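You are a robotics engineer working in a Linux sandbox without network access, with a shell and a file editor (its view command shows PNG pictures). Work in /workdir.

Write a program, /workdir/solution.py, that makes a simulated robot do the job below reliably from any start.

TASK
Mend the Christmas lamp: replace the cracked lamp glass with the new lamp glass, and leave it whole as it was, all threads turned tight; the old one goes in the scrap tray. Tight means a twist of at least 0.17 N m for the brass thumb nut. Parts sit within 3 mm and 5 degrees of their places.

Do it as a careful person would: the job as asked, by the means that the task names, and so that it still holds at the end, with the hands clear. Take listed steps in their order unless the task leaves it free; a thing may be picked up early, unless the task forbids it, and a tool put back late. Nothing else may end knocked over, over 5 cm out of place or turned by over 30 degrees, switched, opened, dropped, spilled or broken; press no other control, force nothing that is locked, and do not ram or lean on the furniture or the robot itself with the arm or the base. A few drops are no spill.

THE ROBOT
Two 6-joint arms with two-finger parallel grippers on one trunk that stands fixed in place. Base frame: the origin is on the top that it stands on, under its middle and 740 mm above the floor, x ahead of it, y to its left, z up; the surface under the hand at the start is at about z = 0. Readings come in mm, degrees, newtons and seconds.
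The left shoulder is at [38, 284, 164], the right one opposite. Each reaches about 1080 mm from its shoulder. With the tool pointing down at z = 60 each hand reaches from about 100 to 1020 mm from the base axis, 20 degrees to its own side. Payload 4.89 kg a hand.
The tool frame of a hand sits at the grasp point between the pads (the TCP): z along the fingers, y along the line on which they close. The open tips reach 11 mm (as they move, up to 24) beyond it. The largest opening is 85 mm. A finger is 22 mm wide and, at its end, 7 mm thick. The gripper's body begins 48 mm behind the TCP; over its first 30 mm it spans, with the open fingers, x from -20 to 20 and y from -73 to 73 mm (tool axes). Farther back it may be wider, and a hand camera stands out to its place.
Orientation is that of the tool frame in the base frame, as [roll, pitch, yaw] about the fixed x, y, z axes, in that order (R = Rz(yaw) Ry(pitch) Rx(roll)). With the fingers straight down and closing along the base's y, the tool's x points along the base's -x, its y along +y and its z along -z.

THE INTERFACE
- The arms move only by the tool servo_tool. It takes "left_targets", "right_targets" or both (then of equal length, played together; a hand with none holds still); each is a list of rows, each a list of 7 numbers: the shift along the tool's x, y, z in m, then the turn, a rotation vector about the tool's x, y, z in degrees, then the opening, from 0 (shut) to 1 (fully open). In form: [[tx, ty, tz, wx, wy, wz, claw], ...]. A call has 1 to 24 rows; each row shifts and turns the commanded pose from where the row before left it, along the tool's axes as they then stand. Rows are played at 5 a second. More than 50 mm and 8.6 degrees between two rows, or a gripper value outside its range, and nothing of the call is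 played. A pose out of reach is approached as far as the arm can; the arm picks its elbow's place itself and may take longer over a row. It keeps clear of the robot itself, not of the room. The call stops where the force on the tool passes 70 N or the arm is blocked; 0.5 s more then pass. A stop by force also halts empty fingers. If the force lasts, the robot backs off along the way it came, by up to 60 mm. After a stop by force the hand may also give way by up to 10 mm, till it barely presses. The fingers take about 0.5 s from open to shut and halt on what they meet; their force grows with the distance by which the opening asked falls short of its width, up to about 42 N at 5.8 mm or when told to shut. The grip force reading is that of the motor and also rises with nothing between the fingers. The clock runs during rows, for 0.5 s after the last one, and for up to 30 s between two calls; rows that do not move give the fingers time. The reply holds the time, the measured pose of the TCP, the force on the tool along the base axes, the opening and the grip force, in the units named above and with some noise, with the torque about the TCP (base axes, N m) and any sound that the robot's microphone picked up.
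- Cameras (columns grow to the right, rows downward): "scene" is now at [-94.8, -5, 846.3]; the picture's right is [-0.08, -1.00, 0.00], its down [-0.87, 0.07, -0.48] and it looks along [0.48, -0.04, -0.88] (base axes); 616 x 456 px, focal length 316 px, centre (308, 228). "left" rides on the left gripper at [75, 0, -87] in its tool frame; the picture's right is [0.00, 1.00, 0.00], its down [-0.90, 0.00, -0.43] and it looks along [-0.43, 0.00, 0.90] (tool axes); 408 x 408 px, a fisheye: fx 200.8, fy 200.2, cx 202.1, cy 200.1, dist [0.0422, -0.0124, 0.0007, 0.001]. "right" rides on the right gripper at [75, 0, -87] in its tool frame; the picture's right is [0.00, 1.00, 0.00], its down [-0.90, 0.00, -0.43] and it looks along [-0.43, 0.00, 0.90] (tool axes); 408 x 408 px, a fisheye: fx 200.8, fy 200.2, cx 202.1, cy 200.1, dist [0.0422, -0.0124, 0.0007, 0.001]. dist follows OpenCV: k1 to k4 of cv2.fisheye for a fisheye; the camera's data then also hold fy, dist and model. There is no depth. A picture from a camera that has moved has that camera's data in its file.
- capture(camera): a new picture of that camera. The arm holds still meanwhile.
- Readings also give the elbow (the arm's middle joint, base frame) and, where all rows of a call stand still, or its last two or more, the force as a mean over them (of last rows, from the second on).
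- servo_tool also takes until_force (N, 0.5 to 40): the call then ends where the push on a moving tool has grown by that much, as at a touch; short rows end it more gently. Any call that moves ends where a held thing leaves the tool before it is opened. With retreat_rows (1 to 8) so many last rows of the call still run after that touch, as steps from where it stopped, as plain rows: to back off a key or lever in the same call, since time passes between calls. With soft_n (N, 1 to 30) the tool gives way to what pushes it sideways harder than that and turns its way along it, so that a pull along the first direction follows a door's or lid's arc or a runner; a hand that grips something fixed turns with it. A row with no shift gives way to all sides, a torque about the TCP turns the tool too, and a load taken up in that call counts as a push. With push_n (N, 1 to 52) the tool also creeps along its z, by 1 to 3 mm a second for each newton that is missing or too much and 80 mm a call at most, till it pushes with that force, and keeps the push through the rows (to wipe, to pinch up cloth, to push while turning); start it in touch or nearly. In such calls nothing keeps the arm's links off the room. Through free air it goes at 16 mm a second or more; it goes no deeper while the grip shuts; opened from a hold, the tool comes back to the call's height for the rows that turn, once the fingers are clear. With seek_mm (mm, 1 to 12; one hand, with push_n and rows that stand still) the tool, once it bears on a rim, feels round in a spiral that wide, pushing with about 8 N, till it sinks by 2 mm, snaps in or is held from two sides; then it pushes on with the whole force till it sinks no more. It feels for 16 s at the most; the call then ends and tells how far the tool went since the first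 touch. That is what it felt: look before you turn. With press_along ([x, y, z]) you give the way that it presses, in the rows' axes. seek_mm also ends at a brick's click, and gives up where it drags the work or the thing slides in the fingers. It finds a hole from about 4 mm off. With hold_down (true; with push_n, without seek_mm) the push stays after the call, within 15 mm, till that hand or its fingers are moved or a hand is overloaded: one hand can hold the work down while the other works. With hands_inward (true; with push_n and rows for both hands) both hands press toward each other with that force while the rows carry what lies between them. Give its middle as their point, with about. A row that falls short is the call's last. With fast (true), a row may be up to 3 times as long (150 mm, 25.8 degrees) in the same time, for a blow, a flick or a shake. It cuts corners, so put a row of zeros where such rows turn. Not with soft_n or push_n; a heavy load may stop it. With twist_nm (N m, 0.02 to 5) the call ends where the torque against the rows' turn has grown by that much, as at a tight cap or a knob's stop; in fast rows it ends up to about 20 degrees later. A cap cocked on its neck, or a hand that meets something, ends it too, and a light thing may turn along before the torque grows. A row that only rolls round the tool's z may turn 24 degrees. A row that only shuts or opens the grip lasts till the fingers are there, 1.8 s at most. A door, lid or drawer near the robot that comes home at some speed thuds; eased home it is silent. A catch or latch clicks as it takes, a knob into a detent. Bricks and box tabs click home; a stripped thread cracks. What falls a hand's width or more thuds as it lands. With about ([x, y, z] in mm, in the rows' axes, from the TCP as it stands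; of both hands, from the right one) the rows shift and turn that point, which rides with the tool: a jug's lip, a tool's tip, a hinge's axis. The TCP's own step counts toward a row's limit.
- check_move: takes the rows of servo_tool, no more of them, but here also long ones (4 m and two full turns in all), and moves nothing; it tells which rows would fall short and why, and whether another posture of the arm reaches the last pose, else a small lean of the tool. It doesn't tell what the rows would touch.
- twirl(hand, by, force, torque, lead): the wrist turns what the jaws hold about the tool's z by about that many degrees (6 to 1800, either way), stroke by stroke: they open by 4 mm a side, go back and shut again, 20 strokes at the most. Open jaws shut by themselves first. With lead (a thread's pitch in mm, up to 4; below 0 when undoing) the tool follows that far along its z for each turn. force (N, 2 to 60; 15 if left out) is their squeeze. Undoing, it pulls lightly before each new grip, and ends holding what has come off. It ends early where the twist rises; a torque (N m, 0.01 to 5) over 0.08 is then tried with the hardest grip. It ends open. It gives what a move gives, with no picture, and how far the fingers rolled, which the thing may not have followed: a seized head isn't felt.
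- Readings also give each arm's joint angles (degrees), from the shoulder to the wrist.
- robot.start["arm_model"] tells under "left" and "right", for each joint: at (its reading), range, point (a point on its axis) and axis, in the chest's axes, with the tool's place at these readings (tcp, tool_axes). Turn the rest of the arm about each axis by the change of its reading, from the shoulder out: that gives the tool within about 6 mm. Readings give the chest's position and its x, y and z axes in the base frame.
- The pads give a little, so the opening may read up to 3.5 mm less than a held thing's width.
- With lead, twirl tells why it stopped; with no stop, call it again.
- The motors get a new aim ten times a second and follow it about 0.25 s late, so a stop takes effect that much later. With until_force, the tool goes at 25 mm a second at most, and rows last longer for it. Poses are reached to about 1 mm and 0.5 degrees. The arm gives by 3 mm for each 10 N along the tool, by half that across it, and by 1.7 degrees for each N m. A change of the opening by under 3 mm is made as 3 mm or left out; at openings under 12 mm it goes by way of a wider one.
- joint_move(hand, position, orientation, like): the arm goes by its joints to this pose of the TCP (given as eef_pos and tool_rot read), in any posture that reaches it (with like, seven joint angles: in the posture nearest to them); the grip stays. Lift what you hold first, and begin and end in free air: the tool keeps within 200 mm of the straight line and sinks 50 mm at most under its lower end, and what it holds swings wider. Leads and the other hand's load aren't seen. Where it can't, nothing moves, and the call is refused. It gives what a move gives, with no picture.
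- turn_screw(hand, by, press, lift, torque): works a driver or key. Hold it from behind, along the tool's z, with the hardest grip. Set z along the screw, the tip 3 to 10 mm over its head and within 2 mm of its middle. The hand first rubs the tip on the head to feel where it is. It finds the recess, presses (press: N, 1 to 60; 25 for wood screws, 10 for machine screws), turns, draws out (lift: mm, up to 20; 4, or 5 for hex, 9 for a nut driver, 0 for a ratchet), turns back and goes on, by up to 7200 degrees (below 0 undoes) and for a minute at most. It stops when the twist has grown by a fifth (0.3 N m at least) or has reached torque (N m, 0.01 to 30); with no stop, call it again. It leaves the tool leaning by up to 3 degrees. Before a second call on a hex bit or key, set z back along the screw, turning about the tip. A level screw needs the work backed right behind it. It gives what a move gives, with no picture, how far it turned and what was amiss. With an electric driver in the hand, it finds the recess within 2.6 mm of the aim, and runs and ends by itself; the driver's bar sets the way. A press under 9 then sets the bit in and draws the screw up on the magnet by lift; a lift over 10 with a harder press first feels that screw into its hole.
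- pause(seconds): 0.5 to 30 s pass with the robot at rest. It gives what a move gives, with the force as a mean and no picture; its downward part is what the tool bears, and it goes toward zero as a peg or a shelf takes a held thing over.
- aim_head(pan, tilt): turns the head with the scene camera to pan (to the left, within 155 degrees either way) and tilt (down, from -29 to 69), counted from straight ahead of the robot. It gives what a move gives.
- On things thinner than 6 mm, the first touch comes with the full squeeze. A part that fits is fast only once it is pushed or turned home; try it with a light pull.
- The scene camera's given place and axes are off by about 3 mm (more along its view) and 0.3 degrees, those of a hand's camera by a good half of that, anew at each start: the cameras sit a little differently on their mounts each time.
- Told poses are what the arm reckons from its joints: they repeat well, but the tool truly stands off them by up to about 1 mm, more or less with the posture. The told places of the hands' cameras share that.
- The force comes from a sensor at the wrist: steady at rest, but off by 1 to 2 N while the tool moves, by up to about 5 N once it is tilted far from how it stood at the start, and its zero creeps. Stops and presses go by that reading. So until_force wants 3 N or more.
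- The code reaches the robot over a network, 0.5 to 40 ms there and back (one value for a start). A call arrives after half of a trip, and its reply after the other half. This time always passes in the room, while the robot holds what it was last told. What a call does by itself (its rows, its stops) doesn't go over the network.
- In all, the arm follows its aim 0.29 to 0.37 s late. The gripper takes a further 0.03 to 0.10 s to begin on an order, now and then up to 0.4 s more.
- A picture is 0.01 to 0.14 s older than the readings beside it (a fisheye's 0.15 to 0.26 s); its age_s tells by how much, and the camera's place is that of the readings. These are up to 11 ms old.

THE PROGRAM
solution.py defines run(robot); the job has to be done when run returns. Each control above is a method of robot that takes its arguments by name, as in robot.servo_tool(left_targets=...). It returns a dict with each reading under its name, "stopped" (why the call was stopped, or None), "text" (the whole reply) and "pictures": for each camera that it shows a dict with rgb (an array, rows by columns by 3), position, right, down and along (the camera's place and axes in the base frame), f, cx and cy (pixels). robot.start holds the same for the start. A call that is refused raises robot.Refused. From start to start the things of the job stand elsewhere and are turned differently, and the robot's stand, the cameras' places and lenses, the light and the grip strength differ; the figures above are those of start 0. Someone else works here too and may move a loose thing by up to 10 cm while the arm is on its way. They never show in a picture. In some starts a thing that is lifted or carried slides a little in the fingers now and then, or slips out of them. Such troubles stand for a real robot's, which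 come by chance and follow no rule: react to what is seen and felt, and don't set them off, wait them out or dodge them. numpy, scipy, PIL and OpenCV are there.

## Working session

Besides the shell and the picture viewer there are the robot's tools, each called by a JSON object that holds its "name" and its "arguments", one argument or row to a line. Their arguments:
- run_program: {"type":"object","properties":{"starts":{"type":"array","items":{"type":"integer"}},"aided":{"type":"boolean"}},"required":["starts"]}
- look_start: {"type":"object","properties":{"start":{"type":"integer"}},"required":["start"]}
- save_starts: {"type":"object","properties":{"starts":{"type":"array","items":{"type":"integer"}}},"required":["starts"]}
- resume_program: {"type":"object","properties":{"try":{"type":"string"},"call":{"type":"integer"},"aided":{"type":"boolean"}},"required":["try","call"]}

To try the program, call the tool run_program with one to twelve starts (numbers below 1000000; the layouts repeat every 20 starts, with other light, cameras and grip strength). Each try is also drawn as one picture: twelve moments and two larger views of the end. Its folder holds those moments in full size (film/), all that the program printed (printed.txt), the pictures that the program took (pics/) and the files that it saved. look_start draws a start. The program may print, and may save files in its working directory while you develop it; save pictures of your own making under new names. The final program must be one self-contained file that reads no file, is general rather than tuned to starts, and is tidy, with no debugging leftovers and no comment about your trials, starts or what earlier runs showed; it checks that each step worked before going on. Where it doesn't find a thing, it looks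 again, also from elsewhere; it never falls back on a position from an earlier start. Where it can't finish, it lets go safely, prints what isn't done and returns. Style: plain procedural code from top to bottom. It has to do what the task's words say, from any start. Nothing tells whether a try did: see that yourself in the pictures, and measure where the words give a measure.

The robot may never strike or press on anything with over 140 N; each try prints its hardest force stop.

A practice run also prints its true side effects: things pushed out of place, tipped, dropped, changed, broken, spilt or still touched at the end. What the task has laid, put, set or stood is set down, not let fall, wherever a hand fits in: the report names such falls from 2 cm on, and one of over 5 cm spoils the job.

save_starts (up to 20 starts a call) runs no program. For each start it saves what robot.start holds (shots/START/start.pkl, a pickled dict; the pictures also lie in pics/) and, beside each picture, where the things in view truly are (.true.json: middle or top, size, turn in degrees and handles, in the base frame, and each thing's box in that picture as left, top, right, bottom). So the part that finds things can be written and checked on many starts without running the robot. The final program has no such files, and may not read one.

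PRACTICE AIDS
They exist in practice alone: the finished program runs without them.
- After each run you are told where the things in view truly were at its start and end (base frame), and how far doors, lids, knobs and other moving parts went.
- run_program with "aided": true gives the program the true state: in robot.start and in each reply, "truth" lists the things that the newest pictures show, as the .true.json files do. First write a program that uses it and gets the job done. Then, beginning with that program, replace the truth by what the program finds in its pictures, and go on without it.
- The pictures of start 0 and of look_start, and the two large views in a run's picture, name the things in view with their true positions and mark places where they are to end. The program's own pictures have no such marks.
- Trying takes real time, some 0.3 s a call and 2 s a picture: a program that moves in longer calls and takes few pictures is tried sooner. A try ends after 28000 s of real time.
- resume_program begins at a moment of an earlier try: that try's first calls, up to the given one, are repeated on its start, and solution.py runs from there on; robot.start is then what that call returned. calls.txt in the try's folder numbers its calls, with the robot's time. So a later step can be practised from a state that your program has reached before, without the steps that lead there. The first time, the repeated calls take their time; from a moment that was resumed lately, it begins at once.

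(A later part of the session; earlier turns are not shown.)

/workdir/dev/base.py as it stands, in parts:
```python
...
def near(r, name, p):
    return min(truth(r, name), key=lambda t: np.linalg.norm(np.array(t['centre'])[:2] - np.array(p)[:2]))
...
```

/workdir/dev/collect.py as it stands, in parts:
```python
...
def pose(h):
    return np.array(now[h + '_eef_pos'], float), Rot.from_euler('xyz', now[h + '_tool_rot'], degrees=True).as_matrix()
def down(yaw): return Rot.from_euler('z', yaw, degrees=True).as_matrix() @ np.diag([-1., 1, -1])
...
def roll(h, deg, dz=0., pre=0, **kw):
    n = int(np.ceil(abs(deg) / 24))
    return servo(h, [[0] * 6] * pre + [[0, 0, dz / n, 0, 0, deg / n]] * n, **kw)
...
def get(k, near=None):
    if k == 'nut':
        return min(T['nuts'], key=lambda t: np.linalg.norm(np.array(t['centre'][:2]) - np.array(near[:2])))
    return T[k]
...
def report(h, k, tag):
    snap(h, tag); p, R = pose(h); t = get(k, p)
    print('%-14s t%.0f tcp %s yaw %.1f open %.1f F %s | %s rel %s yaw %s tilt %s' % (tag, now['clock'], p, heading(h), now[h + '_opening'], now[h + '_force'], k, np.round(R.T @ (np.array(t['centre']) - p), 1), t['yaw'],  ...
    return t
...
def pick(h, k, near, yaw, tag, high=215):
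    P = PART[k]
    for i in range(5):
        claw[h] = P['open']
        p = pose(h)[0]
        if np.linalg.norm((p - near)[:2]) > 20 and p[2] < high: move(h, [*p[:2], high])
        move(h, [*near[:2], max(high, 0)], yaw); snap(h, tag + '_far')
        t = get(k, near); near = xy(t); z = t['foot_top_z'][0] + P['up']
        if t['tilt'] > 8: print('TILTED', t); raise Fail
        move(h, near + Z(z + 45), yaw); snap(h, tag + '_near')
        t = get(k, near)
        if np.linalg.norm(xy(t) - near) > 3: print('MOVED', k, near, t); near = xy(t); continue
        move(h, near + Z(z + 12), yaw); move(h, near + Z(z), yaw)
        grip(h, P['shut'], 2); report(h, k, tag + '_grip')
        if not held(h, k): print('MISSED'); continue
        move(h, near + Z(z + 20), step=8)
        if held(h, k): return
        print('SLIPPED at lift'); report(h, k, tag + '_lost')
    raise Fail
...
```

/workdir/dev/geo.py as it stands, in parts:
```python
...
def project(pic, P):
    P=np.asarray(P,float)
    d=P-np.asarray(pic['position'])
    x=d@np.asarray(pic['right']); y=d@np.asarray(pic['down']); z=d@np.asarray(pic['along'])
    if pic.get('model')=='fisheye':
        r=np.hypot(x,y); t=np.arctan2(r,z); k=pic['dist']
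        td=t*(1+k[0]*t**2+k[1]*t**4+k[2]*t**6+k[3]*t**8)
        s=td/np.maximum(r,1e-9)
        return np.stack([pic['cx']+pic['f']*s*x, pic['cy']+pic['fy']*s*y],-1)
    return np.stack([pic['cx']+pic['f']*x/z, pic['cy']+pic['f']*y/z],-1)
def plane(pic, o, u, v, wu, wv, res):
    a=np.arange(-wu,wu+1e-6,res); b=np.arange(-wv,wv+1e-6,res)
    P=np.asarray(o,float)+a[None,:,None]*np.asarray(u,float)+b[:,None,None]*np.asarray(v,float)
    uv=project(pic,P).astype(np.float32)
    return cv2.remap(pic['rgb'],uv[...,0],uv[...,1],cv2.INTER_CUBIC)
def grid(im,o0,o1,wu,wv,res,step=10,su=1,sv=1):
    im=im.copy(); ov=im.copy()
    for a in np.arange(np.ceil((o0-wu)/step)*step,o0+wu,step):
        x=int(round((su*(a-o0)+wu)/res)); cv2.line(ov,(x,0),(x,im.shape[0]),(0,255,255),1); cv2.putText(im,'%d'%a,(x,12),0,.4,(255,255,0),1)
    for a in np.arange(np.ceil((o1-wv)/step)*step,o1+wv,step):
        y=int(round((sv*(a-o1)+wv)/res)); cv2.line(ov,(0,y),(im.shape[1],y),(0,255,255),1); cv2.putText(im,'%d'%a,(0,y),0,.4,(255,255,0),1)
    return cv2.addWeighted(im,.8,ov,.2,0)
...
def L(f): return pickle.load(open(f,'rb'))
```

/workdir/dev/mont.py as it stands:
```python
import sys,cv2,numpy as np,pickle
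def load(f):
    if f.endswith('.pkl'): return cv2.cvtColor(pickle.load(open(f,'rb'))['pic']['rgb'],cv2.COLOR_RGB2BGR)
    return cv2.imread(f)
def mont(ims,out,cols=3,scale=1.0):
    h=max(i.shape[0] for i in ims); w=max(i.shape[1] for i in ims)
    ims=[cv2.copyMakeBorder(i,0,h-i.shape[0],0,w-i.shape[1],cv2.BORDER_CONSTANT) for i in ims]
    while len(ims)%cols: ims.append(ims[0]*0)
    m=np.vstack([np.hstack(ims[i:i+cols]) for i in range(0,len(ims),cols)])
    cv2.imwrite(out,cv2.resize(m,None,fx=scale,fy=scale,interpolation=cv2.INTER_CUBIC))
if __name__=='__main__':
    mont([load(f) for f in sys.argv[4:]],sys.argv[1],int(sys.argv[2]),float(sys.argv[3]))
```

View /workdir/pics/m.png

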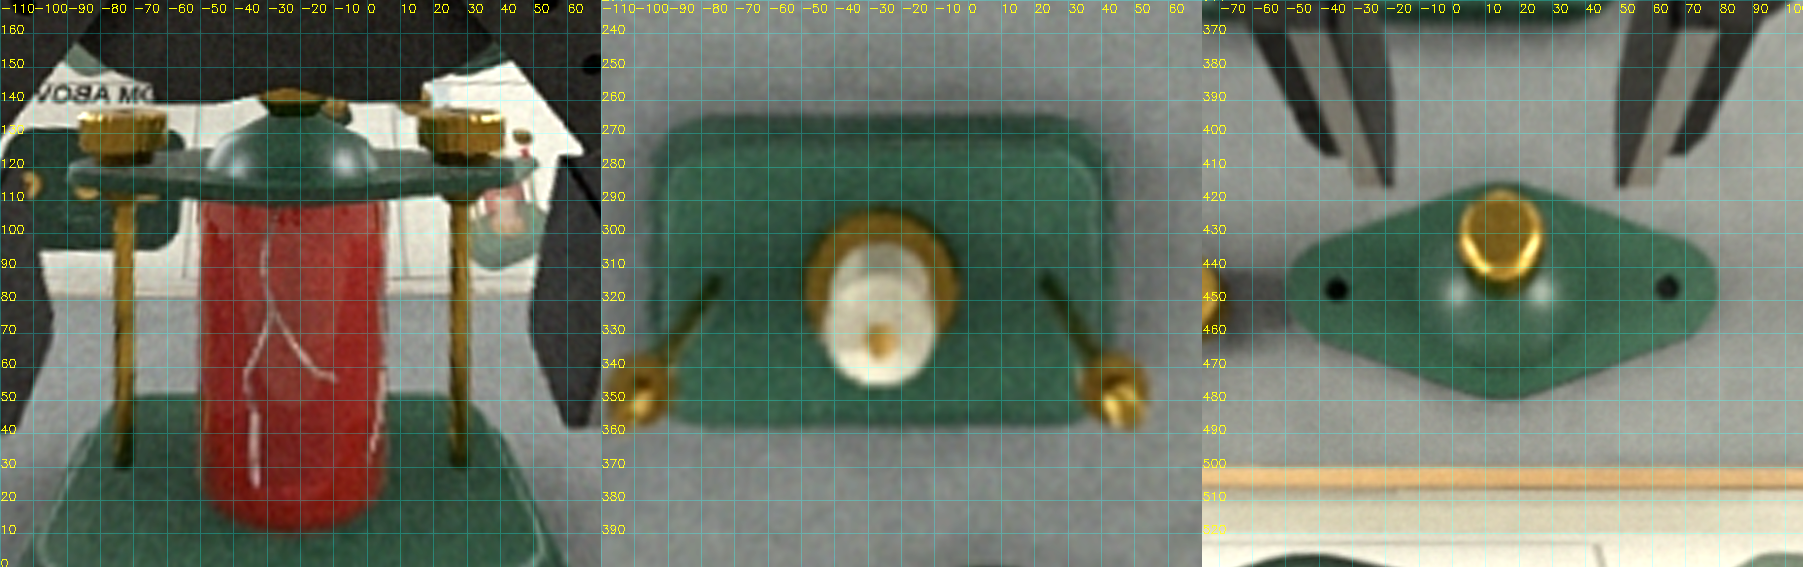

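```bash
cd /workdir; cat > dev/vis.py <<'E'
import cv2
import numpy as np
from scipy.ndimage import map_coordinates
from scipy.spatial.transform import Rotation

TURN = np.radians(np.arange(0, 360, 7.5))
RAYS = np.c_[np.cos(TURN), np.sin(TURN)]


def solid(discs, low, high, edges='top foot side'):
    discs = np.array(discs, float)
    reach = discs[:, :2] @ RAYS.T + discs[:, 2:]
    outer = discs[reach.argmax(0)]
    corners = outer[:, :2] + outer[:, 2:] * RAYS
    corners = np.vstack([corners, corners[:1]])
    along = np.r_[0, np.cumsum(np.linalg.norm(np.diff(corners, axis=0), axis=1))]
    steps = np.linspace(0, along[-1], int(np.clip(along[-1] / 2.5, 16, 90)), endpoint=False)
    rim = np.c_[np.interp(steps, along, corners[:, 0]), np.interp(steps, along, corners[:, 1])]
    tangent = np.roll(rim, -1, 0) - np.roll(rim, 1, 0)
    tangent /= np.linalg.norm(tangent, axis=1, keepdims=True)
    return dict(reach=reach.max(0), rim=rim, tangent=tangent, low=low, high=high, edges=edges)


def rod(x, radius, low, high, edges='top foot side'):
    return solid([(x, 0, radius)], low, high, edges)


def slab(length, width, corner, low, high, edges):
    return solid([(i * (length / 2 - corner), j * (width / 2 - corner), corner) for i in (-1, 1) for j in (-1, 1)], low, high, edges)


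def shifted(shape, x, z):
    return [dict(s, reach=s['reach'] + x * RAYS[:, 0], rim=s['rim'] + [x, 0], low=s['low'] + z, high=s['high'] + z) for s in shape]


NUT = [rod(0, 12.3, 4, 15, 'far foot side'), rod(0, 3.2, 15, 15, 'top')]
ROOF = [solid([(-50, 0, 16), (0, 0, 32.5), (50, 0, 16)], 0, 5, 'far foot'), rod(0, 22, 5, 15, ''), rod(0, 11, 24, 38, 'far side')]
HOLES = [rod(x, 3.5, 5, 5, 'far') for x in (-50, 50)]
GLASS = [rod(0, 28, 0, 85), rod(0, 25, 85, 85, 'top')]
FOOT = [slab(148, 98, 14, 0, 10, 'foot'), slab(140, 90, 12, 10, 22, 'far')] + [rod(x, 3, 22, 104, 'side') for x in (-50, 50)]
COLLARS = [rod(x, 7.5, 104, 107, 'far foot') for x in (-50, 50)]
TIPS = [rod(x, 3, 112, 122, 'far side') for x in (-50, 50)]
RING = [rod(0, 23.5, 22, 27, 'far foot'), rod(0, 14, 27, 69, '')]


def turn_z(degrees):
    return Rotation.from_euler('z', degrees, degrees=True).as_matrix()


def nudge(frame, change):
    point, axes = frame
    return point + axes @ change[:3], axes @ Rotation.from_rotvec(change[3:6], degrees=True).as_matrix()


def project(view, points, mount=np.zeros(6)):
    eye, axes = nudge(view['frame'], mount)
    x, y, z = np.moveaxis((points - eye) @ axes, -1, 0)
    if 'dist' in view:
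        off = np.maximum(np.hypot(x, y), 1e-9)
        angle = np.arctan2(off, z)
        scale = angle * np.polyval([*view['dist'][::-1], 1], angle ** 2) / off
    else:
        scale = 1 / np.maximum(z, 1)
    return np.stack([view['cx'] + view['f'] * scale * x, view['cy'] + view.get('fy', view['f']) * scale * y], -1)


def sample(image, pixels):
    flat = pixels.reshape(-1, 2).T[::-1]
    if image.ndim == 2:
        return map_coordinates(image, flat, order=1).reshape(pixels.shape[:-1])
    return np.stack([sample(layer, pixels) for layer in image], -1)


def in_sight(view, points):
    pixels = project(view, points)
    height, width = view['rgb'].shape[:2]
    clear = ((pixels > 4) & (pixels < [width - 5, height - 5])).all(-1)
    if 'tool' in view:
        clear &= np.linalg.norm(pixels - [view['cx'], view['cy']], axis=-1) < 200
        tcp, axes = view['tool']
        eye, local = (view['frame'][0] - tcp) @ axes, (points - tcp) @ axes
        tip = np.interp(view['opening'], [0, 40, 60, 85], [26, 24, 21, 13])
        for x in (12, -12):
            share = (eye[0] - x) / np.maximum(eye[0] - local[..., 0], 1e-6)
            y, z = (eye[k] + share * (local[..., k] - eye[k]) for k in (1, 2))
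            clear &= (share > 1) | (z > tip) | ((abs(y) < view['opening'] / 2 - 1.5) & (z > -30)) | (abs(y) > 80)
    return clear


def contour(shape, eye):
    points, tangents, tags = [], [], []
    for i, s in enumerate(shape):
        rim, tangent = s['rim'], np.c_[s['tangent'], np.zeros(len(s['rim']))]
        facing = ((eye[:2] - rim) * tangent[:, [1, 0]] * [1, -1]).sum(1)
        for name, keep, z in (('top', facing < np.inf, s['high']), ('far', facing <= 0, s['high']), ('foot', facing > 0, s['low'])):
            if name in s['edges']:
                points.append(np.c_[rim, np.full(len(rim), z)][keep])
                tangents.append(tangent[keep]); tags += [(i, name)] * keep.sum()
        if 'side' in s['edges']:
            heights = np.arange(s['low'] + 2, s['high'] - 1, 4.0)
            for k in np.nonzero(facing * np.roll(facing, 1) < 0)[0]:
                share = facing[k] / (facing[k] - facing[k - 1])
                points.append(np.c_[np.tile(rim[k] + share * (rim[k - 1] - rim[k]), (len(heights), 1)), heights])
                tangents.append(np.tile([0, 0, np.sign(facing[k])], (len(heights), 1))); tags += [(i, 'side')] * len(heights)
    points, tangents = np.vstack(points), np.vstack(tangents)
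    seen = np.ones(len(points), bool)
    for s in shape:
        for z in np.linspace(s['low'], s['high'], 2 + int((s['high'] - s['low']) / 6)):
            share = (z - points[:, 2]) / (eye[2] - points[:, 2])
            crossing = points[:, :2] + share[:, None] * (eye[:2] - points[:, :2])
            seen &= (share < 0.002) | ((crossing @ RAYS.T - s['reach']).max(1) > -0.4)
    contour.tags = [t for t, k in zip(tags, seen) if k]
    return points[seen], tangents[seen]


def edges(view, shape, frame, mount, span):
    origin, axes = frame
    points, tangents = contour(shape, (nudge(view['frame'], mount)[0] - origin) @ axes)
    clear = in_sight(view, origin + points @ axes.T)
    edges.tags = [t for t, k in zip(contour.tags, clear) if k]
    points, tangents = points[clear], tangents[clear]
    pixels = project(view, origin + points @ axes.T, mount)
    way = project(view, origin + (points + 0.1 * tangents) @ axes.T, mount) - pixels
    normals = way[:, ::-1] * [-1, 1] / np.linalg.norm(way, axis=1, keepdims=True)
    steps = np.arange(-span - 1.25, span + 1.26, 0.25)
    profile = sample(view['layers'], pixels[:, None] + steps[:, None] * normals[:, None])
    slope = np.linalg.norm(profile[:, 8:] - profile[:, :-8], axis=-1)
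    steps = steps[5:-5]
    inner = slope[:, 1:-1]
    peaks = (inner >= slope[:, :-2]) & (inner > slope[:, 2:])
    best = (inner * peaks * np.exp(-0.5 * (steps / span) ** 2)).argmax(1)
    rows = np.arange(len(points))
    before, peak, after = (slope[rows, best + k] for k in range(3))
    offset = steps[best] + 0.125 * np.clip((after - before) / np.maximum(2 * peak - before - after, 1e-6), -1, 1)
    weight = np.clip((peak - 0.03) / 0.12, 0, 1) * peaks[rows, best]
    return points, normals, pixels + offset[:, None] * normals, weight


def fit(views, shape, frame, spread, spans=(5, 3.5, 2.5, 2, 2)):
    spread = np.r_[spread, np.zeros(12 - len(spread))]
    free = np.nonzero(spread)[0]
    change = np.zeros(12)
    for span in spans:
        found = [edges(view, shape, nudge(frame, change), change[6:], span) for view in views]
        weight = np.concatenate([f[3] for f in found])
        if len(weight) < 12:
            return frame, 0.0, change[6:]

        def misses(change):
            origin, axes = nudge(frame, change)
            return np.concatenate([((project(view, origin + points @ axes.T, change[6:]) - pixels) * normals).sum(1)
                                   for view, (points, normals, pixels, _) in zip(views, found)])
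        miss = misses(change)
        slopes = np.array([(misses(change + 0.01 * np.eye(12)[k]) - miss) / 0.01 for k in free]).T
        step = np.zeros(len(free))
        for _ in range(6):
            trust = weight / (1 + ((miss + slopes @ step) / (0.25 * span)) ** 2)
            step = -np.linalg.solve(slopes.T @ (slopes * trust[:, None]) + np.diag(spread[free] ** -2.0),
                                    slopes.T @ (trust * miss) + change[free] / spread[free] ** 2)
        change[free] += step
    fit.last = found, miss + slopes @ step
    return nudge(frame, change), float(np.mean((abs(miss + slopes @ step) < 1) & (weight > 0.2))), change[6:]


def prepare(picture, mount=np.zeros(6), tool=None, opening=None):
    view = dict(picture)
    axes = np.array([picture['right'], picture['down'], picture['along']], float).T
    view['frame'] = nudge((np.array(picture['position'], float), Rotation.from_matrix(axes).as_matrix()), mount)
    if tool is not None:
        view['tool'], view['opening'] = tool, opening
    rgb = cv2.GaussianBlur(picture['rgb'].astype(np.float32), (0, 0), 0.6)
    h, w = rgb.shape[:2]
    middle = rgb[h // 5:h * 3 // 5, w // 4:w * 3 // 4].reshape(-1, 3)
    grey = np.median(middle[(np.ptp(middle, axis=1) < 0.22 * middle.max(1)) & (middle.max(1) > 45)], axis=0)
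    r, g, b = np.moveaxis(rgb / grey * grey.mean(), -1, 0)
    level = np.log(np.stack([r, g, b]) + 40)
    light = level.mean(0)
    view['layers'] = np.stack([light, 1.5 * (level[0] - level[1]), 1.5 * (level[1] - level[2])])
    view['rgbn'] = r, g, b
    return view
E
cat > dev/lab.py <<'E'
import sys,glob,pickle; sys.path.insert(0,'/workdir/dev')
import numpy as np, cv2
import vis
from vis import *
from mont import mont
np.set_printoptions(precision=2,suppress=True,linewidth=170)
def load(f,mount=None):
    d=pickle.load(open(f,'rb')); h=d.get('hand','right'); r=d['r']
    tool=(np.array(r[h+'_eef_pos']),Rotation.from_euler('xyz',r[h+'_tool_rot'],degrees=True).as_matrix()) if h!='scene' else None
    v=prepare(d['pic'],np.zeros(6) if mount is None or h=='scene' else mount[h],tool,r.get(h+'_opening')); v['truth']=d['truth']; v['hand']=h; v['file']=f
    return v
def true(v,name,near=None):
    ts=[t for t in v['truth'] if name in t['name'] and 'centre' in t]
    if not ts: return None
    if near is not None: ts.sort(key=lambda t:np.linalg.norm(np.array(t['centre'][:2])-np.array(near[:2])))
    t=ts[0]; return np.array([*t['centre'][:2],t['foot_top_z'][0]]),turn_z(t['yaw'])
def yaw(f): return np.degrees(np.arctan2(f[1][1,0],f[1][0,0]))
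def draw(v,shape,frame,mount=np.zeros(6),size=560,label=''):
    pts,nrm,pix,w=edges(v,shape,frame,mount,2); m=project(v,frame[0]+pts@frame[1].T,mount)
    c=(m.min(0)+m.max(0))/2; half=max((m.max(0)-m.min(0)).max()/2+8,25); s=size/2/half
    M=np.array([[s,0,size/2-s*c[0]],[0,s,size/2-s*c[1]]]); im=cv2.warpAffine(cv2.cvtColor(v['rgb'],cv2.COLOR_RGB2BGR),M,(size,size),flags=cv2.INTER_CUBIC)
    im=np.clip(im*1.3,0,255).astype(np.uint8)
    for a,b,k in zip(m,pix,w):
        a=(M@np.r_[a,1]*8).astype(int); b=(M@np.r_[b,1]*8).astype(int)
        if k>.2: cv2.line(im,tuple(a.tolist()),tuple(b.tolist()),(255,255,0),1,cv2.LINE_AA,3)
        cv2.circle(im,tuple(a.tolist()),10,(255,0,255) if k>.2 else (0,0,255),-1,cv2.LINE_AA,3)
    cv2.putText(im,v['file'].split('start')[-1][:-4]+' '+label,(3,14),0,.5,(0,255,255),1)
    return im
WHOLE=FOOT+shifted(GLASS[:1],0,22)+shifted(ROOF,0,107)+shifted(NUT,-50,112)+shifted(NUT,50,112)
E
cat > dev/t1.py <<'E'
from lab import *
import time,collections
ims=[]; res=collections.defaultdict(list)
for s in (0,1,3,5,6,7,8,10):
    for h in ('left','right'):
        vs=[load(f) for f in sorted(glob.glob('runs/011_start%d/*cal_%s.pkl'%(s,h)))]
        T=true(vs[0],'foot'); t0=time.time()
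        fr,q,m=fit(vs,WHOLE,T,[5,5,3,0,0,3,2,2,2,.2,.2,.2],(6,4,3,2.5,2,2,2))
        print(s,h,fr[0]-T[0],'%.2f'%(yaw(fr)+90),'q %.2f'%q,m,'%.1fs'%(time.time()-t0))
        for v in vs:
            pts,n,pix,w=edges(v,WHOLE,fr,m,2); r=((pix-project(v,fr[0]+pts@fr[1].T,m))*n).sum(1)
            dist=np.linalg.norm(fr[0]+pts@fr[1].T-v['frame'][0],axis=1)
            for t,a,k in zip(edges.tags,r*dist/200,w):
                if k>.2: res[t].append(a)
        if s==3 and h=='right': ims=[draw(v,WHOLE,fr,m,480) for v in vs]
for t in sorted(res): print(t,len(res[t]),'%.2f +- %.2f'%(np.median(res[t]),np.std(res[t])))
mont(ims,'pics/m.png',4)
E
python3 dev/t1.py
```

```text
0 left [ 1.17 -0.03 -3.06] 0.04 q 0.74 [ 1.34 -2.23 -2.54  0.09  0.02 -0.02] 0.2s
0 right [-0.79 -0.52 -0.27] 0.12 q 0.73 [ 1.29  0.16 -0.01  0.02  0.17  0.06] 0.2s
1 left [ 0.44  0.73 -2.52] -0.47 q 0.70 [-0.2   0.42 -1.02  0.12  0.1   0.05] 0.2s
1 right [ 0.64  0.01 -2.38] -0.08 q 0.71 [-0.52  1.51 -0.53 -0.05  0.07  0.04] 0.2s
3 left [ 1.43 -0.16 -2.41] -0.29 q 0.64 [ 0.53  0.08 -1.21  0.07  0.16  0.07] 0.2s
3 right [-0.3  -0.48 -1.86] 0.06 q 0.71 [ 0.52 -2.24 -1.92  0.19  0.16  0.07] 0.2s
5 left [ 0.46 -1.11 -0.59] -0.23 q 0.70 [ 1.22 -0.87 -0.77 -0.09  0.09  0.02] 0.2s
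5 right [-0.05  0.32 -1.64] 0.13 q 0.71 [-0.45  0.33 -0.68 -0.05  0.    0.01] 0.2s
6 left [ 1.21 -0.02 -2.78] -0.36 q 0.63 [-0.7  -0.53 -1.7   0.03  0.1   0.05] 0.2s
6 right [ 0.08 -0.87 -1.88] -0.17 q 0.72 [-0.74 -0.69 -1.3  -0.    0.12  0.07] 0.2s
7 left [-0.47  0.7  -2.15] -0.48 q 0.69 [ 0.04 -0.64 -1.59 -0.01  0.01 -0.  ] 0.2s
7 right [ 0.11  0.5  -2.04] -0.00 q 0.68 [-2.37 -0.21 -1.15  0.06  0.04  0.06] 0.2s
8 left [-0.05  0.52 -0.07] -0.15 q 0.69 [-1.54  0.27  0.13 -0.07 -0.02  0.01] 0.2s
8 right [ 0.45 -0.04 -1.93] 0.18 q 0.69 [ 1.82 -0.97 -1.47 -0.03  0.12  0.03] 0.2s
10 left [ 0.64 -0.34 -2.95] -0.58 q 0.66 [ 1.93 -0.07 -1.62  0.04 -0.   -0.03] 0.2s
10 right [ 0.2  -1.1  -1.37] 0.20 q 0.75 [-0.86 -0.14 -0.62 -0.12  0.11  0.06] 0.2s
(0, 'foot') 1215 -0.36 +- 0.94
(1, 'far') 2489 1.26 +- 1.40
(2, 'side') 179 0.42 +- 0.79
(3, 'side') 179 0.13 +- 0.80
(4, 'foot') 853 0.55 +- 0.55
(4, 'side') 337 -1.23 +- 0.69
(5, 'far') 2892 0.07 +- 0.83
(5, 'foot') 1223 -0.33 +- 0.81
(7, 'far') 942 -0.23 +- 0.46
(7, 'side') 384 0.23 +- 0.38
(8, 'far') 1073 -0.03 +- 0.60
(8, 'foot') 589 -0.49 +- 0.95
(8, 'side') 255 -0.39 +- 0.59
(9, 'top') 981 -0.76 +- 0.52
(10, 'far') 1072 0.02 +- 0.59
(10, 'foot') 573 -0.51 +- 1.07
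(10, 'side') 256 -0.37 +- 0.64
(11, 'top') 971 -0.70 +- 0.59
```

View /workdir/pics/m.png

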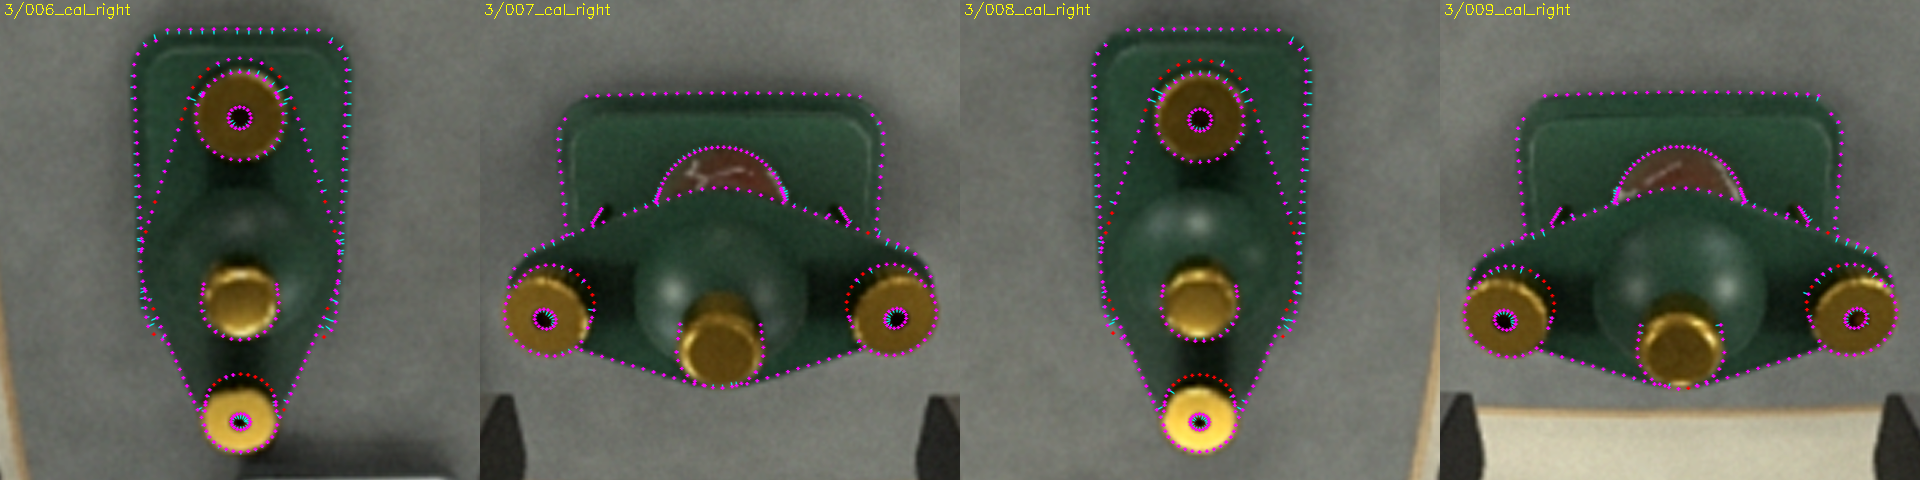

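```bash
cd /workdir; python3 - <<'E'
import sys,glob; sys.path.insert(0,'dev')
from geo import *
from mont import mont
ims=[]
d=L('runs/002_start0/a8.pkl'); ims.append(grid(plane(d['pic'],[266,-20,20],[0,1,0],[0,0,-1],90,30,.2),-20,20,90,30,.2,10,1,-1))
d=L('runs/011_start5/059_roofon_near.pkl')
d=L('runs/011_start5/055_new_set.pkl'); ims.append(grid(plane(d['pic'],[315,30,31],[1,0,0],[0,-1,0],90,30,.2),315,30,90,30,.2,10,1,-1))
d=L('runs/011_start5/035_roofoff_set.pkl');d=L('runs/010_start0/na0.pkl'); ims.append(cv2.resize(d['pic']['rgb'][20:120,200:380],None,fx=5,fy=5,interpolation=cv2.INTER_CUBIC))
d=L('runs/011_start5/071_nuton0_grip.pkl'); ims.append(cv2.resize(d['pic']['rgb'][190:290,100:280],None,fx=5,fy=5,interpolation=cv2.INTER_CUBIC))
mont([cv2.cvtColor(np.clip(i*1.5,0,255).astype(np.uint8),cv2.COLOR_RGB2BGR) for i in ims],'pics/m.png',2,1)
E
```

```text
(no output)
```

View /workdir/pics/m.png

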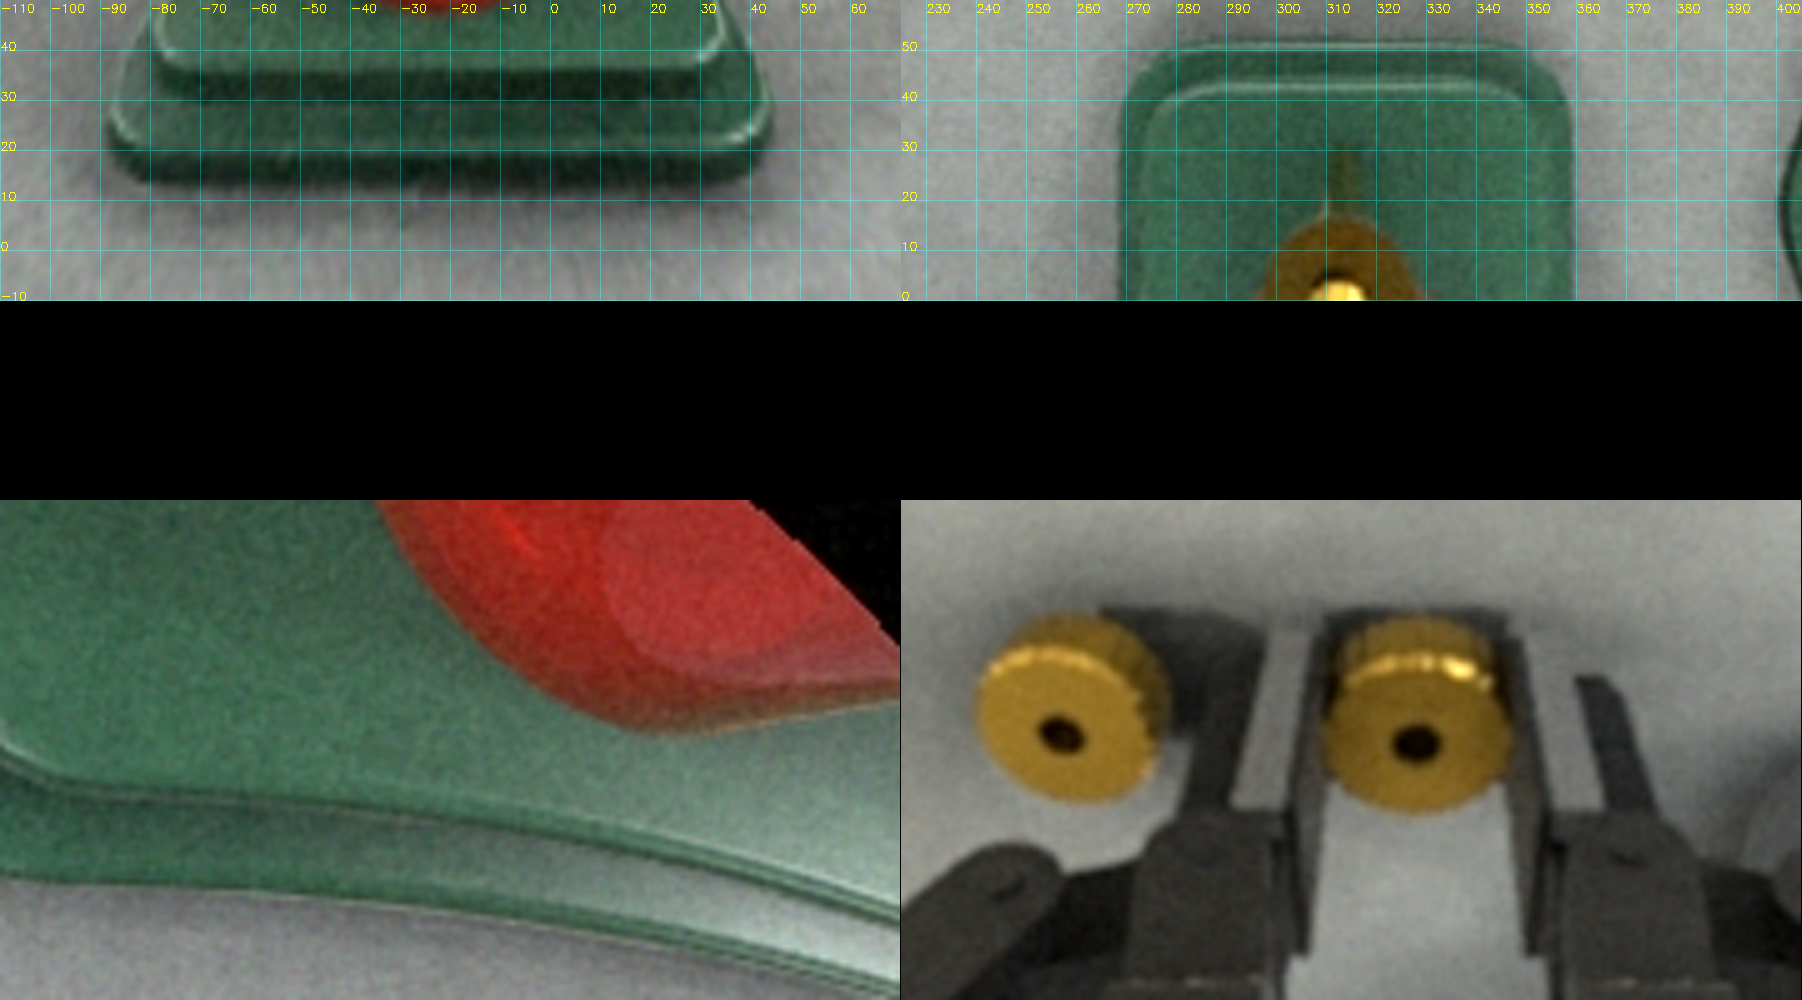

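```bash
cd /workdir; python3 - <<'E'
import re
s=open('dev/vis.py').read()
s=s.replace("""    r, g, b = np.moveaxis(rgb / grey * grey.mean(), -1, 0)
    level = np.log(np.stack([r, g, b]) + 40)
    light = level.mean(0)
    view['layers'] = np.stack([light, 1.5 * (level[0] - level[1]), 1.5 * (level[1] - level[2])])
""","""    r, g, b = np.moveaxis(rgb / grey, -1, 0)
    view['layers'] = np.stack([0.7 * (r + g + b) / 3, 1.2 * (r - g), 1.2 * (g - b)])
""")
s=s.replace("NUT = [rod(0, 12.3, 4, 15, 'far foot side'), rod(0, 3.2, 15, 15, 'top')]","NUT = [rod(0, 12.3, 4, 14.5, 'far foot side'), rod(0, 3, 15, 15, 'top')]")
s=s.replace("slab(148, 98, 14, 0, 10, 'foot'), slab(140, 90, 12, 10, 22, 'far')","slab(148, 98, 15, 0.5, 9, 'far foot'), slab(134, 84, 12, 10, 22, '')")
open('dev/vis.py','w').write(s)
E
python3 dev/t1.py
```

```text
0 left [ 1.2  -0.09 -2.57] 0.03 q 0.79 [ 0.91 -2.28 -2.25  0.07  0.15  0.05] 0.2s
0 right [-0.82 -0.49  0.09] 0.02 q 0.79 [1.18 0.2  0.2  0.02 0.2  0.07] 0.2s
1 left [ 0.44  0.65 -1.98] -0.27 q 0.75 [-0.26  0.14 -0.76  0.04  0.14  0.07] 0.2s
1 right [ 0.61 -0.05 -1.82] -0.04 q 0.77 [-0.54  1.25 -0.29 -0.15  0.08  0.05] 0.2s
3 left [ 1.47 -0.15 -1.66] -0.05 q 0.72 [ 0.23  0.28 -0.76  0.09  0.27  0.12] 0.2s
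3 right [-0.33 -0.5  -1.15] -0.02 q 0.78 [ 0.57 -2.35 -1.51  0.11  0.14  0.06] 0.2s
5 left [ 0.5  -1.2  -0.12] -0.09 q 0.76 [ 1.17 -0.77 -0.36 -0.08  0.13  0.04] 0.2s
5 right [-0.    0.33 -1.07] 0.06 q 0.77 [-0.55  0.24 -0.19 -0.1   0.02  0.02] 0.2s
6 left [ 1.16 -0.08 -2.11] -0.18 q 0.73 [-0.65 -0.4  -1.32  0.03  0.1   0.05] 0.2s
6 right [ 0.09 -0.97 -1.23] 0.06 q 0.77 [-0.77 -0.42 -0.91  0.03  0.16  0.09] 0.2s
7 left [-0.53  0.72 -1.42] -0.26 q 0.75 [ 0.05 -0.56 -1.   -0.03  0.03  0.01] 0.2s
7 right [ 0.12  0.49 -1.57] 0.01 q 0.73 [-1.94 -0.04 -0.77  0.1  -0.08 -0.01] 0.2s
8 left [-0.06  0.54  0.5 ] -0.17 q 0.74 [-1.21  0.1   0.43 -0.14 -0.11 -0.04] 0.2s
8 right [ 0.48 -0.1  -1.35] 0.21 q 0.76 [ 1.7  -0.65 -0.91  0.03  0.14  0.05] 0.2s
10 left [ 0.61 -0.38 -2.16] -0.43 q 0.71 [ 1.59  0.2  -1.03  0.08  0.1   0.02] 0.2s
10 right [ 0.24 -1.2  -0.87] 0.23 q 0.78 [-0.62 -0.07 -0.37 -0.12  0.06  0.04] 0.2s
(0, 'far') 2771 -0.34 +- 0.99
(0, 'foot') 1203 -0.20 +- 0.78
(2, 'side') 172 0.24 +- 0.73
(3, 'side') 175 -0.01 +- 0.76
(4, 'foot') 854 0.27 +- 0.53
(4, 'side') 337 -0.96 +- 0.70
(5, 'far') 2540 0.09 +- 0.79
(5, 'foot') 1137 -0.28 +- 0.70
(7, 'far') 942 -0.59 +- 0.51
(7, 'side') 334 0.41 +- 0.45
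(8, 'far') 1071 0.04 +- 0.45
(8, 'foot') 452 -0.42 +- 0.95
(8, 'side') 256 -0.08 +- 0.81
(9, 'top') 1023 -0.28 +- 0.42
(10, 'far') 1073 0.04 +- 0.40
(10, 'foot') 462 -0.35 +- 1.00
(10, 'side') 255 -0.19 +- 0.78
(11, 'top') 1017 -0.24 +- 0.43
```

```bash
cd /workdir; cat > dev/t2.py <<'E'
from lab import *
import time,collections
S=(0,1,3,5,6,7,8,10)
D={(s,h):[load(f) for f in sorted(glob.glob('runs/011_start%d/*cal_%s.pkl'%(s,h)))] for s in S for h in ('left','right')}
P=dict(fl=148,fw=98,fc=15,f0=.5,f1=9,re=50,rr=16,rm=32.5,r0=0,r1=5,kr=11,k1=38,nr=12.3,n0=4,n1=14.5,hr=2.8,hz=15,gr=28)
def model(P):
    nut=[rod(0,P['nr'],P['n0'],P['n1'],'far side'),rod(0,P['hr'],P['hz'],P['hz'],'top')]
    roof=[solid([(-P['re'],0,P['rr']),(0,0,P['rm']),(P['re'],0,P['rr'])],P['r0'],P['r1'],'far foot'),rod(0,22,5,15,''),rod(0,P['kr'],24,P['k1'],'far')]
    foot=[slab(P['fl'],P['fw'],P['fc'],P['f0'],P['f1'],'far foot'),slab(134,84,12,10,22,'')]
    return foot+[rod(0,P['gr'],22,107,'')]+shifted(roof,0,107)+shifted(nut,-50,112)+shifted(nut,50,112)
def cost(P,verbose=False):
    M=model(P); c=[]; ms=[]
    for k,vs in D.items():
        T=true(vs[0],'foot')
        fr,q,m=fit(vs,M,T,[5,5,.05,0,0,3,2,2,2,.2,.2,.2],(4,2.5,2,2))
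        found,r=fit.last; w=np.concatenate([f[3] for f in found])
        c.append(np.sum(w*np.log1p((r/.5)**2))/w.sum()); ms.append(np.r_[m,q])
    if verbose: print('mounts mean',np.mean(ms,0),'sd',np.std(ms,0))
    return np.mean(c)
for it in range(3):
    c0=cost(P,True); print(it,c0,{k:round(v,2) for k,v in P.items()},flush=True)
    for k in P:
        if k in('gr','hz','n0'): continue
        d={'fc':2,'f0':1.5,'f1':1.5,'fl':.8,'fw':.8,'r0':1,'r1':.8,'k1':.8,'n1':.6}.get(k,.35)
        a,b=cost({**P,k:P[k]-d}),cost({**P,k:P[k]+d}); cur=a+b-2*c0
        P[k]+=float(np.clip(d*(a-b)/2/cur,-1.5*d,1.5*d)) if cur>1e-5 else (d if b<a else -d)
        c0=cost(P)
print(cost(P,True),{k:round(v,2) for k,v in P.items()})
E
time python3 dev/t2.py
```

```text
mounts mean [ 0.07  0.43 -1.95  0.06  0.09  0.04  0.79] sd [1.01 0.89 1.28 0.08 0.1  0.04 0.02]
0 0.6464925401985813 {'fl': 148, 'fw': 98, 'fc': 15, 'f0': 0.5, 'f1': 9, 're': 50, 'rr': 16, 'rm': 32.5, 'r0': 0, 'r1': 5, 'kr': 11, 'k1': 38, 'nr': 12.3, 'n0': 4, 'n1': 14.5, 'hr': 2.8, 'hz': 15, 'gr': 28}
mounts mean [ 0.03  0.17 -1.51 -0.01  0.1   0.04  0.85] sd [1.04 0.89 1.27 0.08 0.1  0.04 0.02]
1 0.5176782548341718 {'fl': 146.8, 'fw': 97.49, 'fc': 17, 'f0': -0.53, 'f1': 9.11, 're': 49.48, 'rr': 16.04, 'rm': 32.64, 'r0': 1.5, 'r1': 5.12, 'kr': 10.47, 'k1': 37.49, 'nr': 12.36, 'n0': 4, 'n1': 14.13, 'hr': 2.73, 'hz': 15, 'gr': 28}
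mounts mean [ 0.03 -0.17 -1.08 -0.11  0.1   0.04  0.86] sd [1.04 0.91 1.28 0.08 0.1  0.04 0.02]
2 0.4684540914218204 {'fl': 146.39, 'fw': 97.21, 'fc': 20.0, 'f0': 1.72, 'f1': 10.51, 're': 49.27, 'rr': 16.0, 'rm': 32.71, 'r0': 2.48, 'r1': 4.89, 'kr': 10.41, 'k1': 37.41, 'nr': 12.42, 'n0': 4, 'n1': 13.86, 'hr': 2.72, 'hz': 15, 'gr': 28}
mounts mean [ 0.03 -0.25 -0.88 -0.13  0.1   0.04  0.87] sd [1.04 0.92 1.27 0.08 0.1  0.04 0.02]
0.45579926534484183 {'fl': 146.22, 'fw': 97.13, 'fc': 19.99, 'f0': 3.1, 'f1': 10.51, 're': 49.34, 'rr': 15.97, 'rm': 32.89, 'r0': 3.34, 'r1': 4.58, 'kr': 10.4, 'k1': 37.31, 'nr': 12.46, 'n0': 4, 'n1': 13.63, 'hr': 2.71, 'hz': 15, 'gr': 28}
real	2m21.896s
user	2m21.838s
sys	0m0.220s
```

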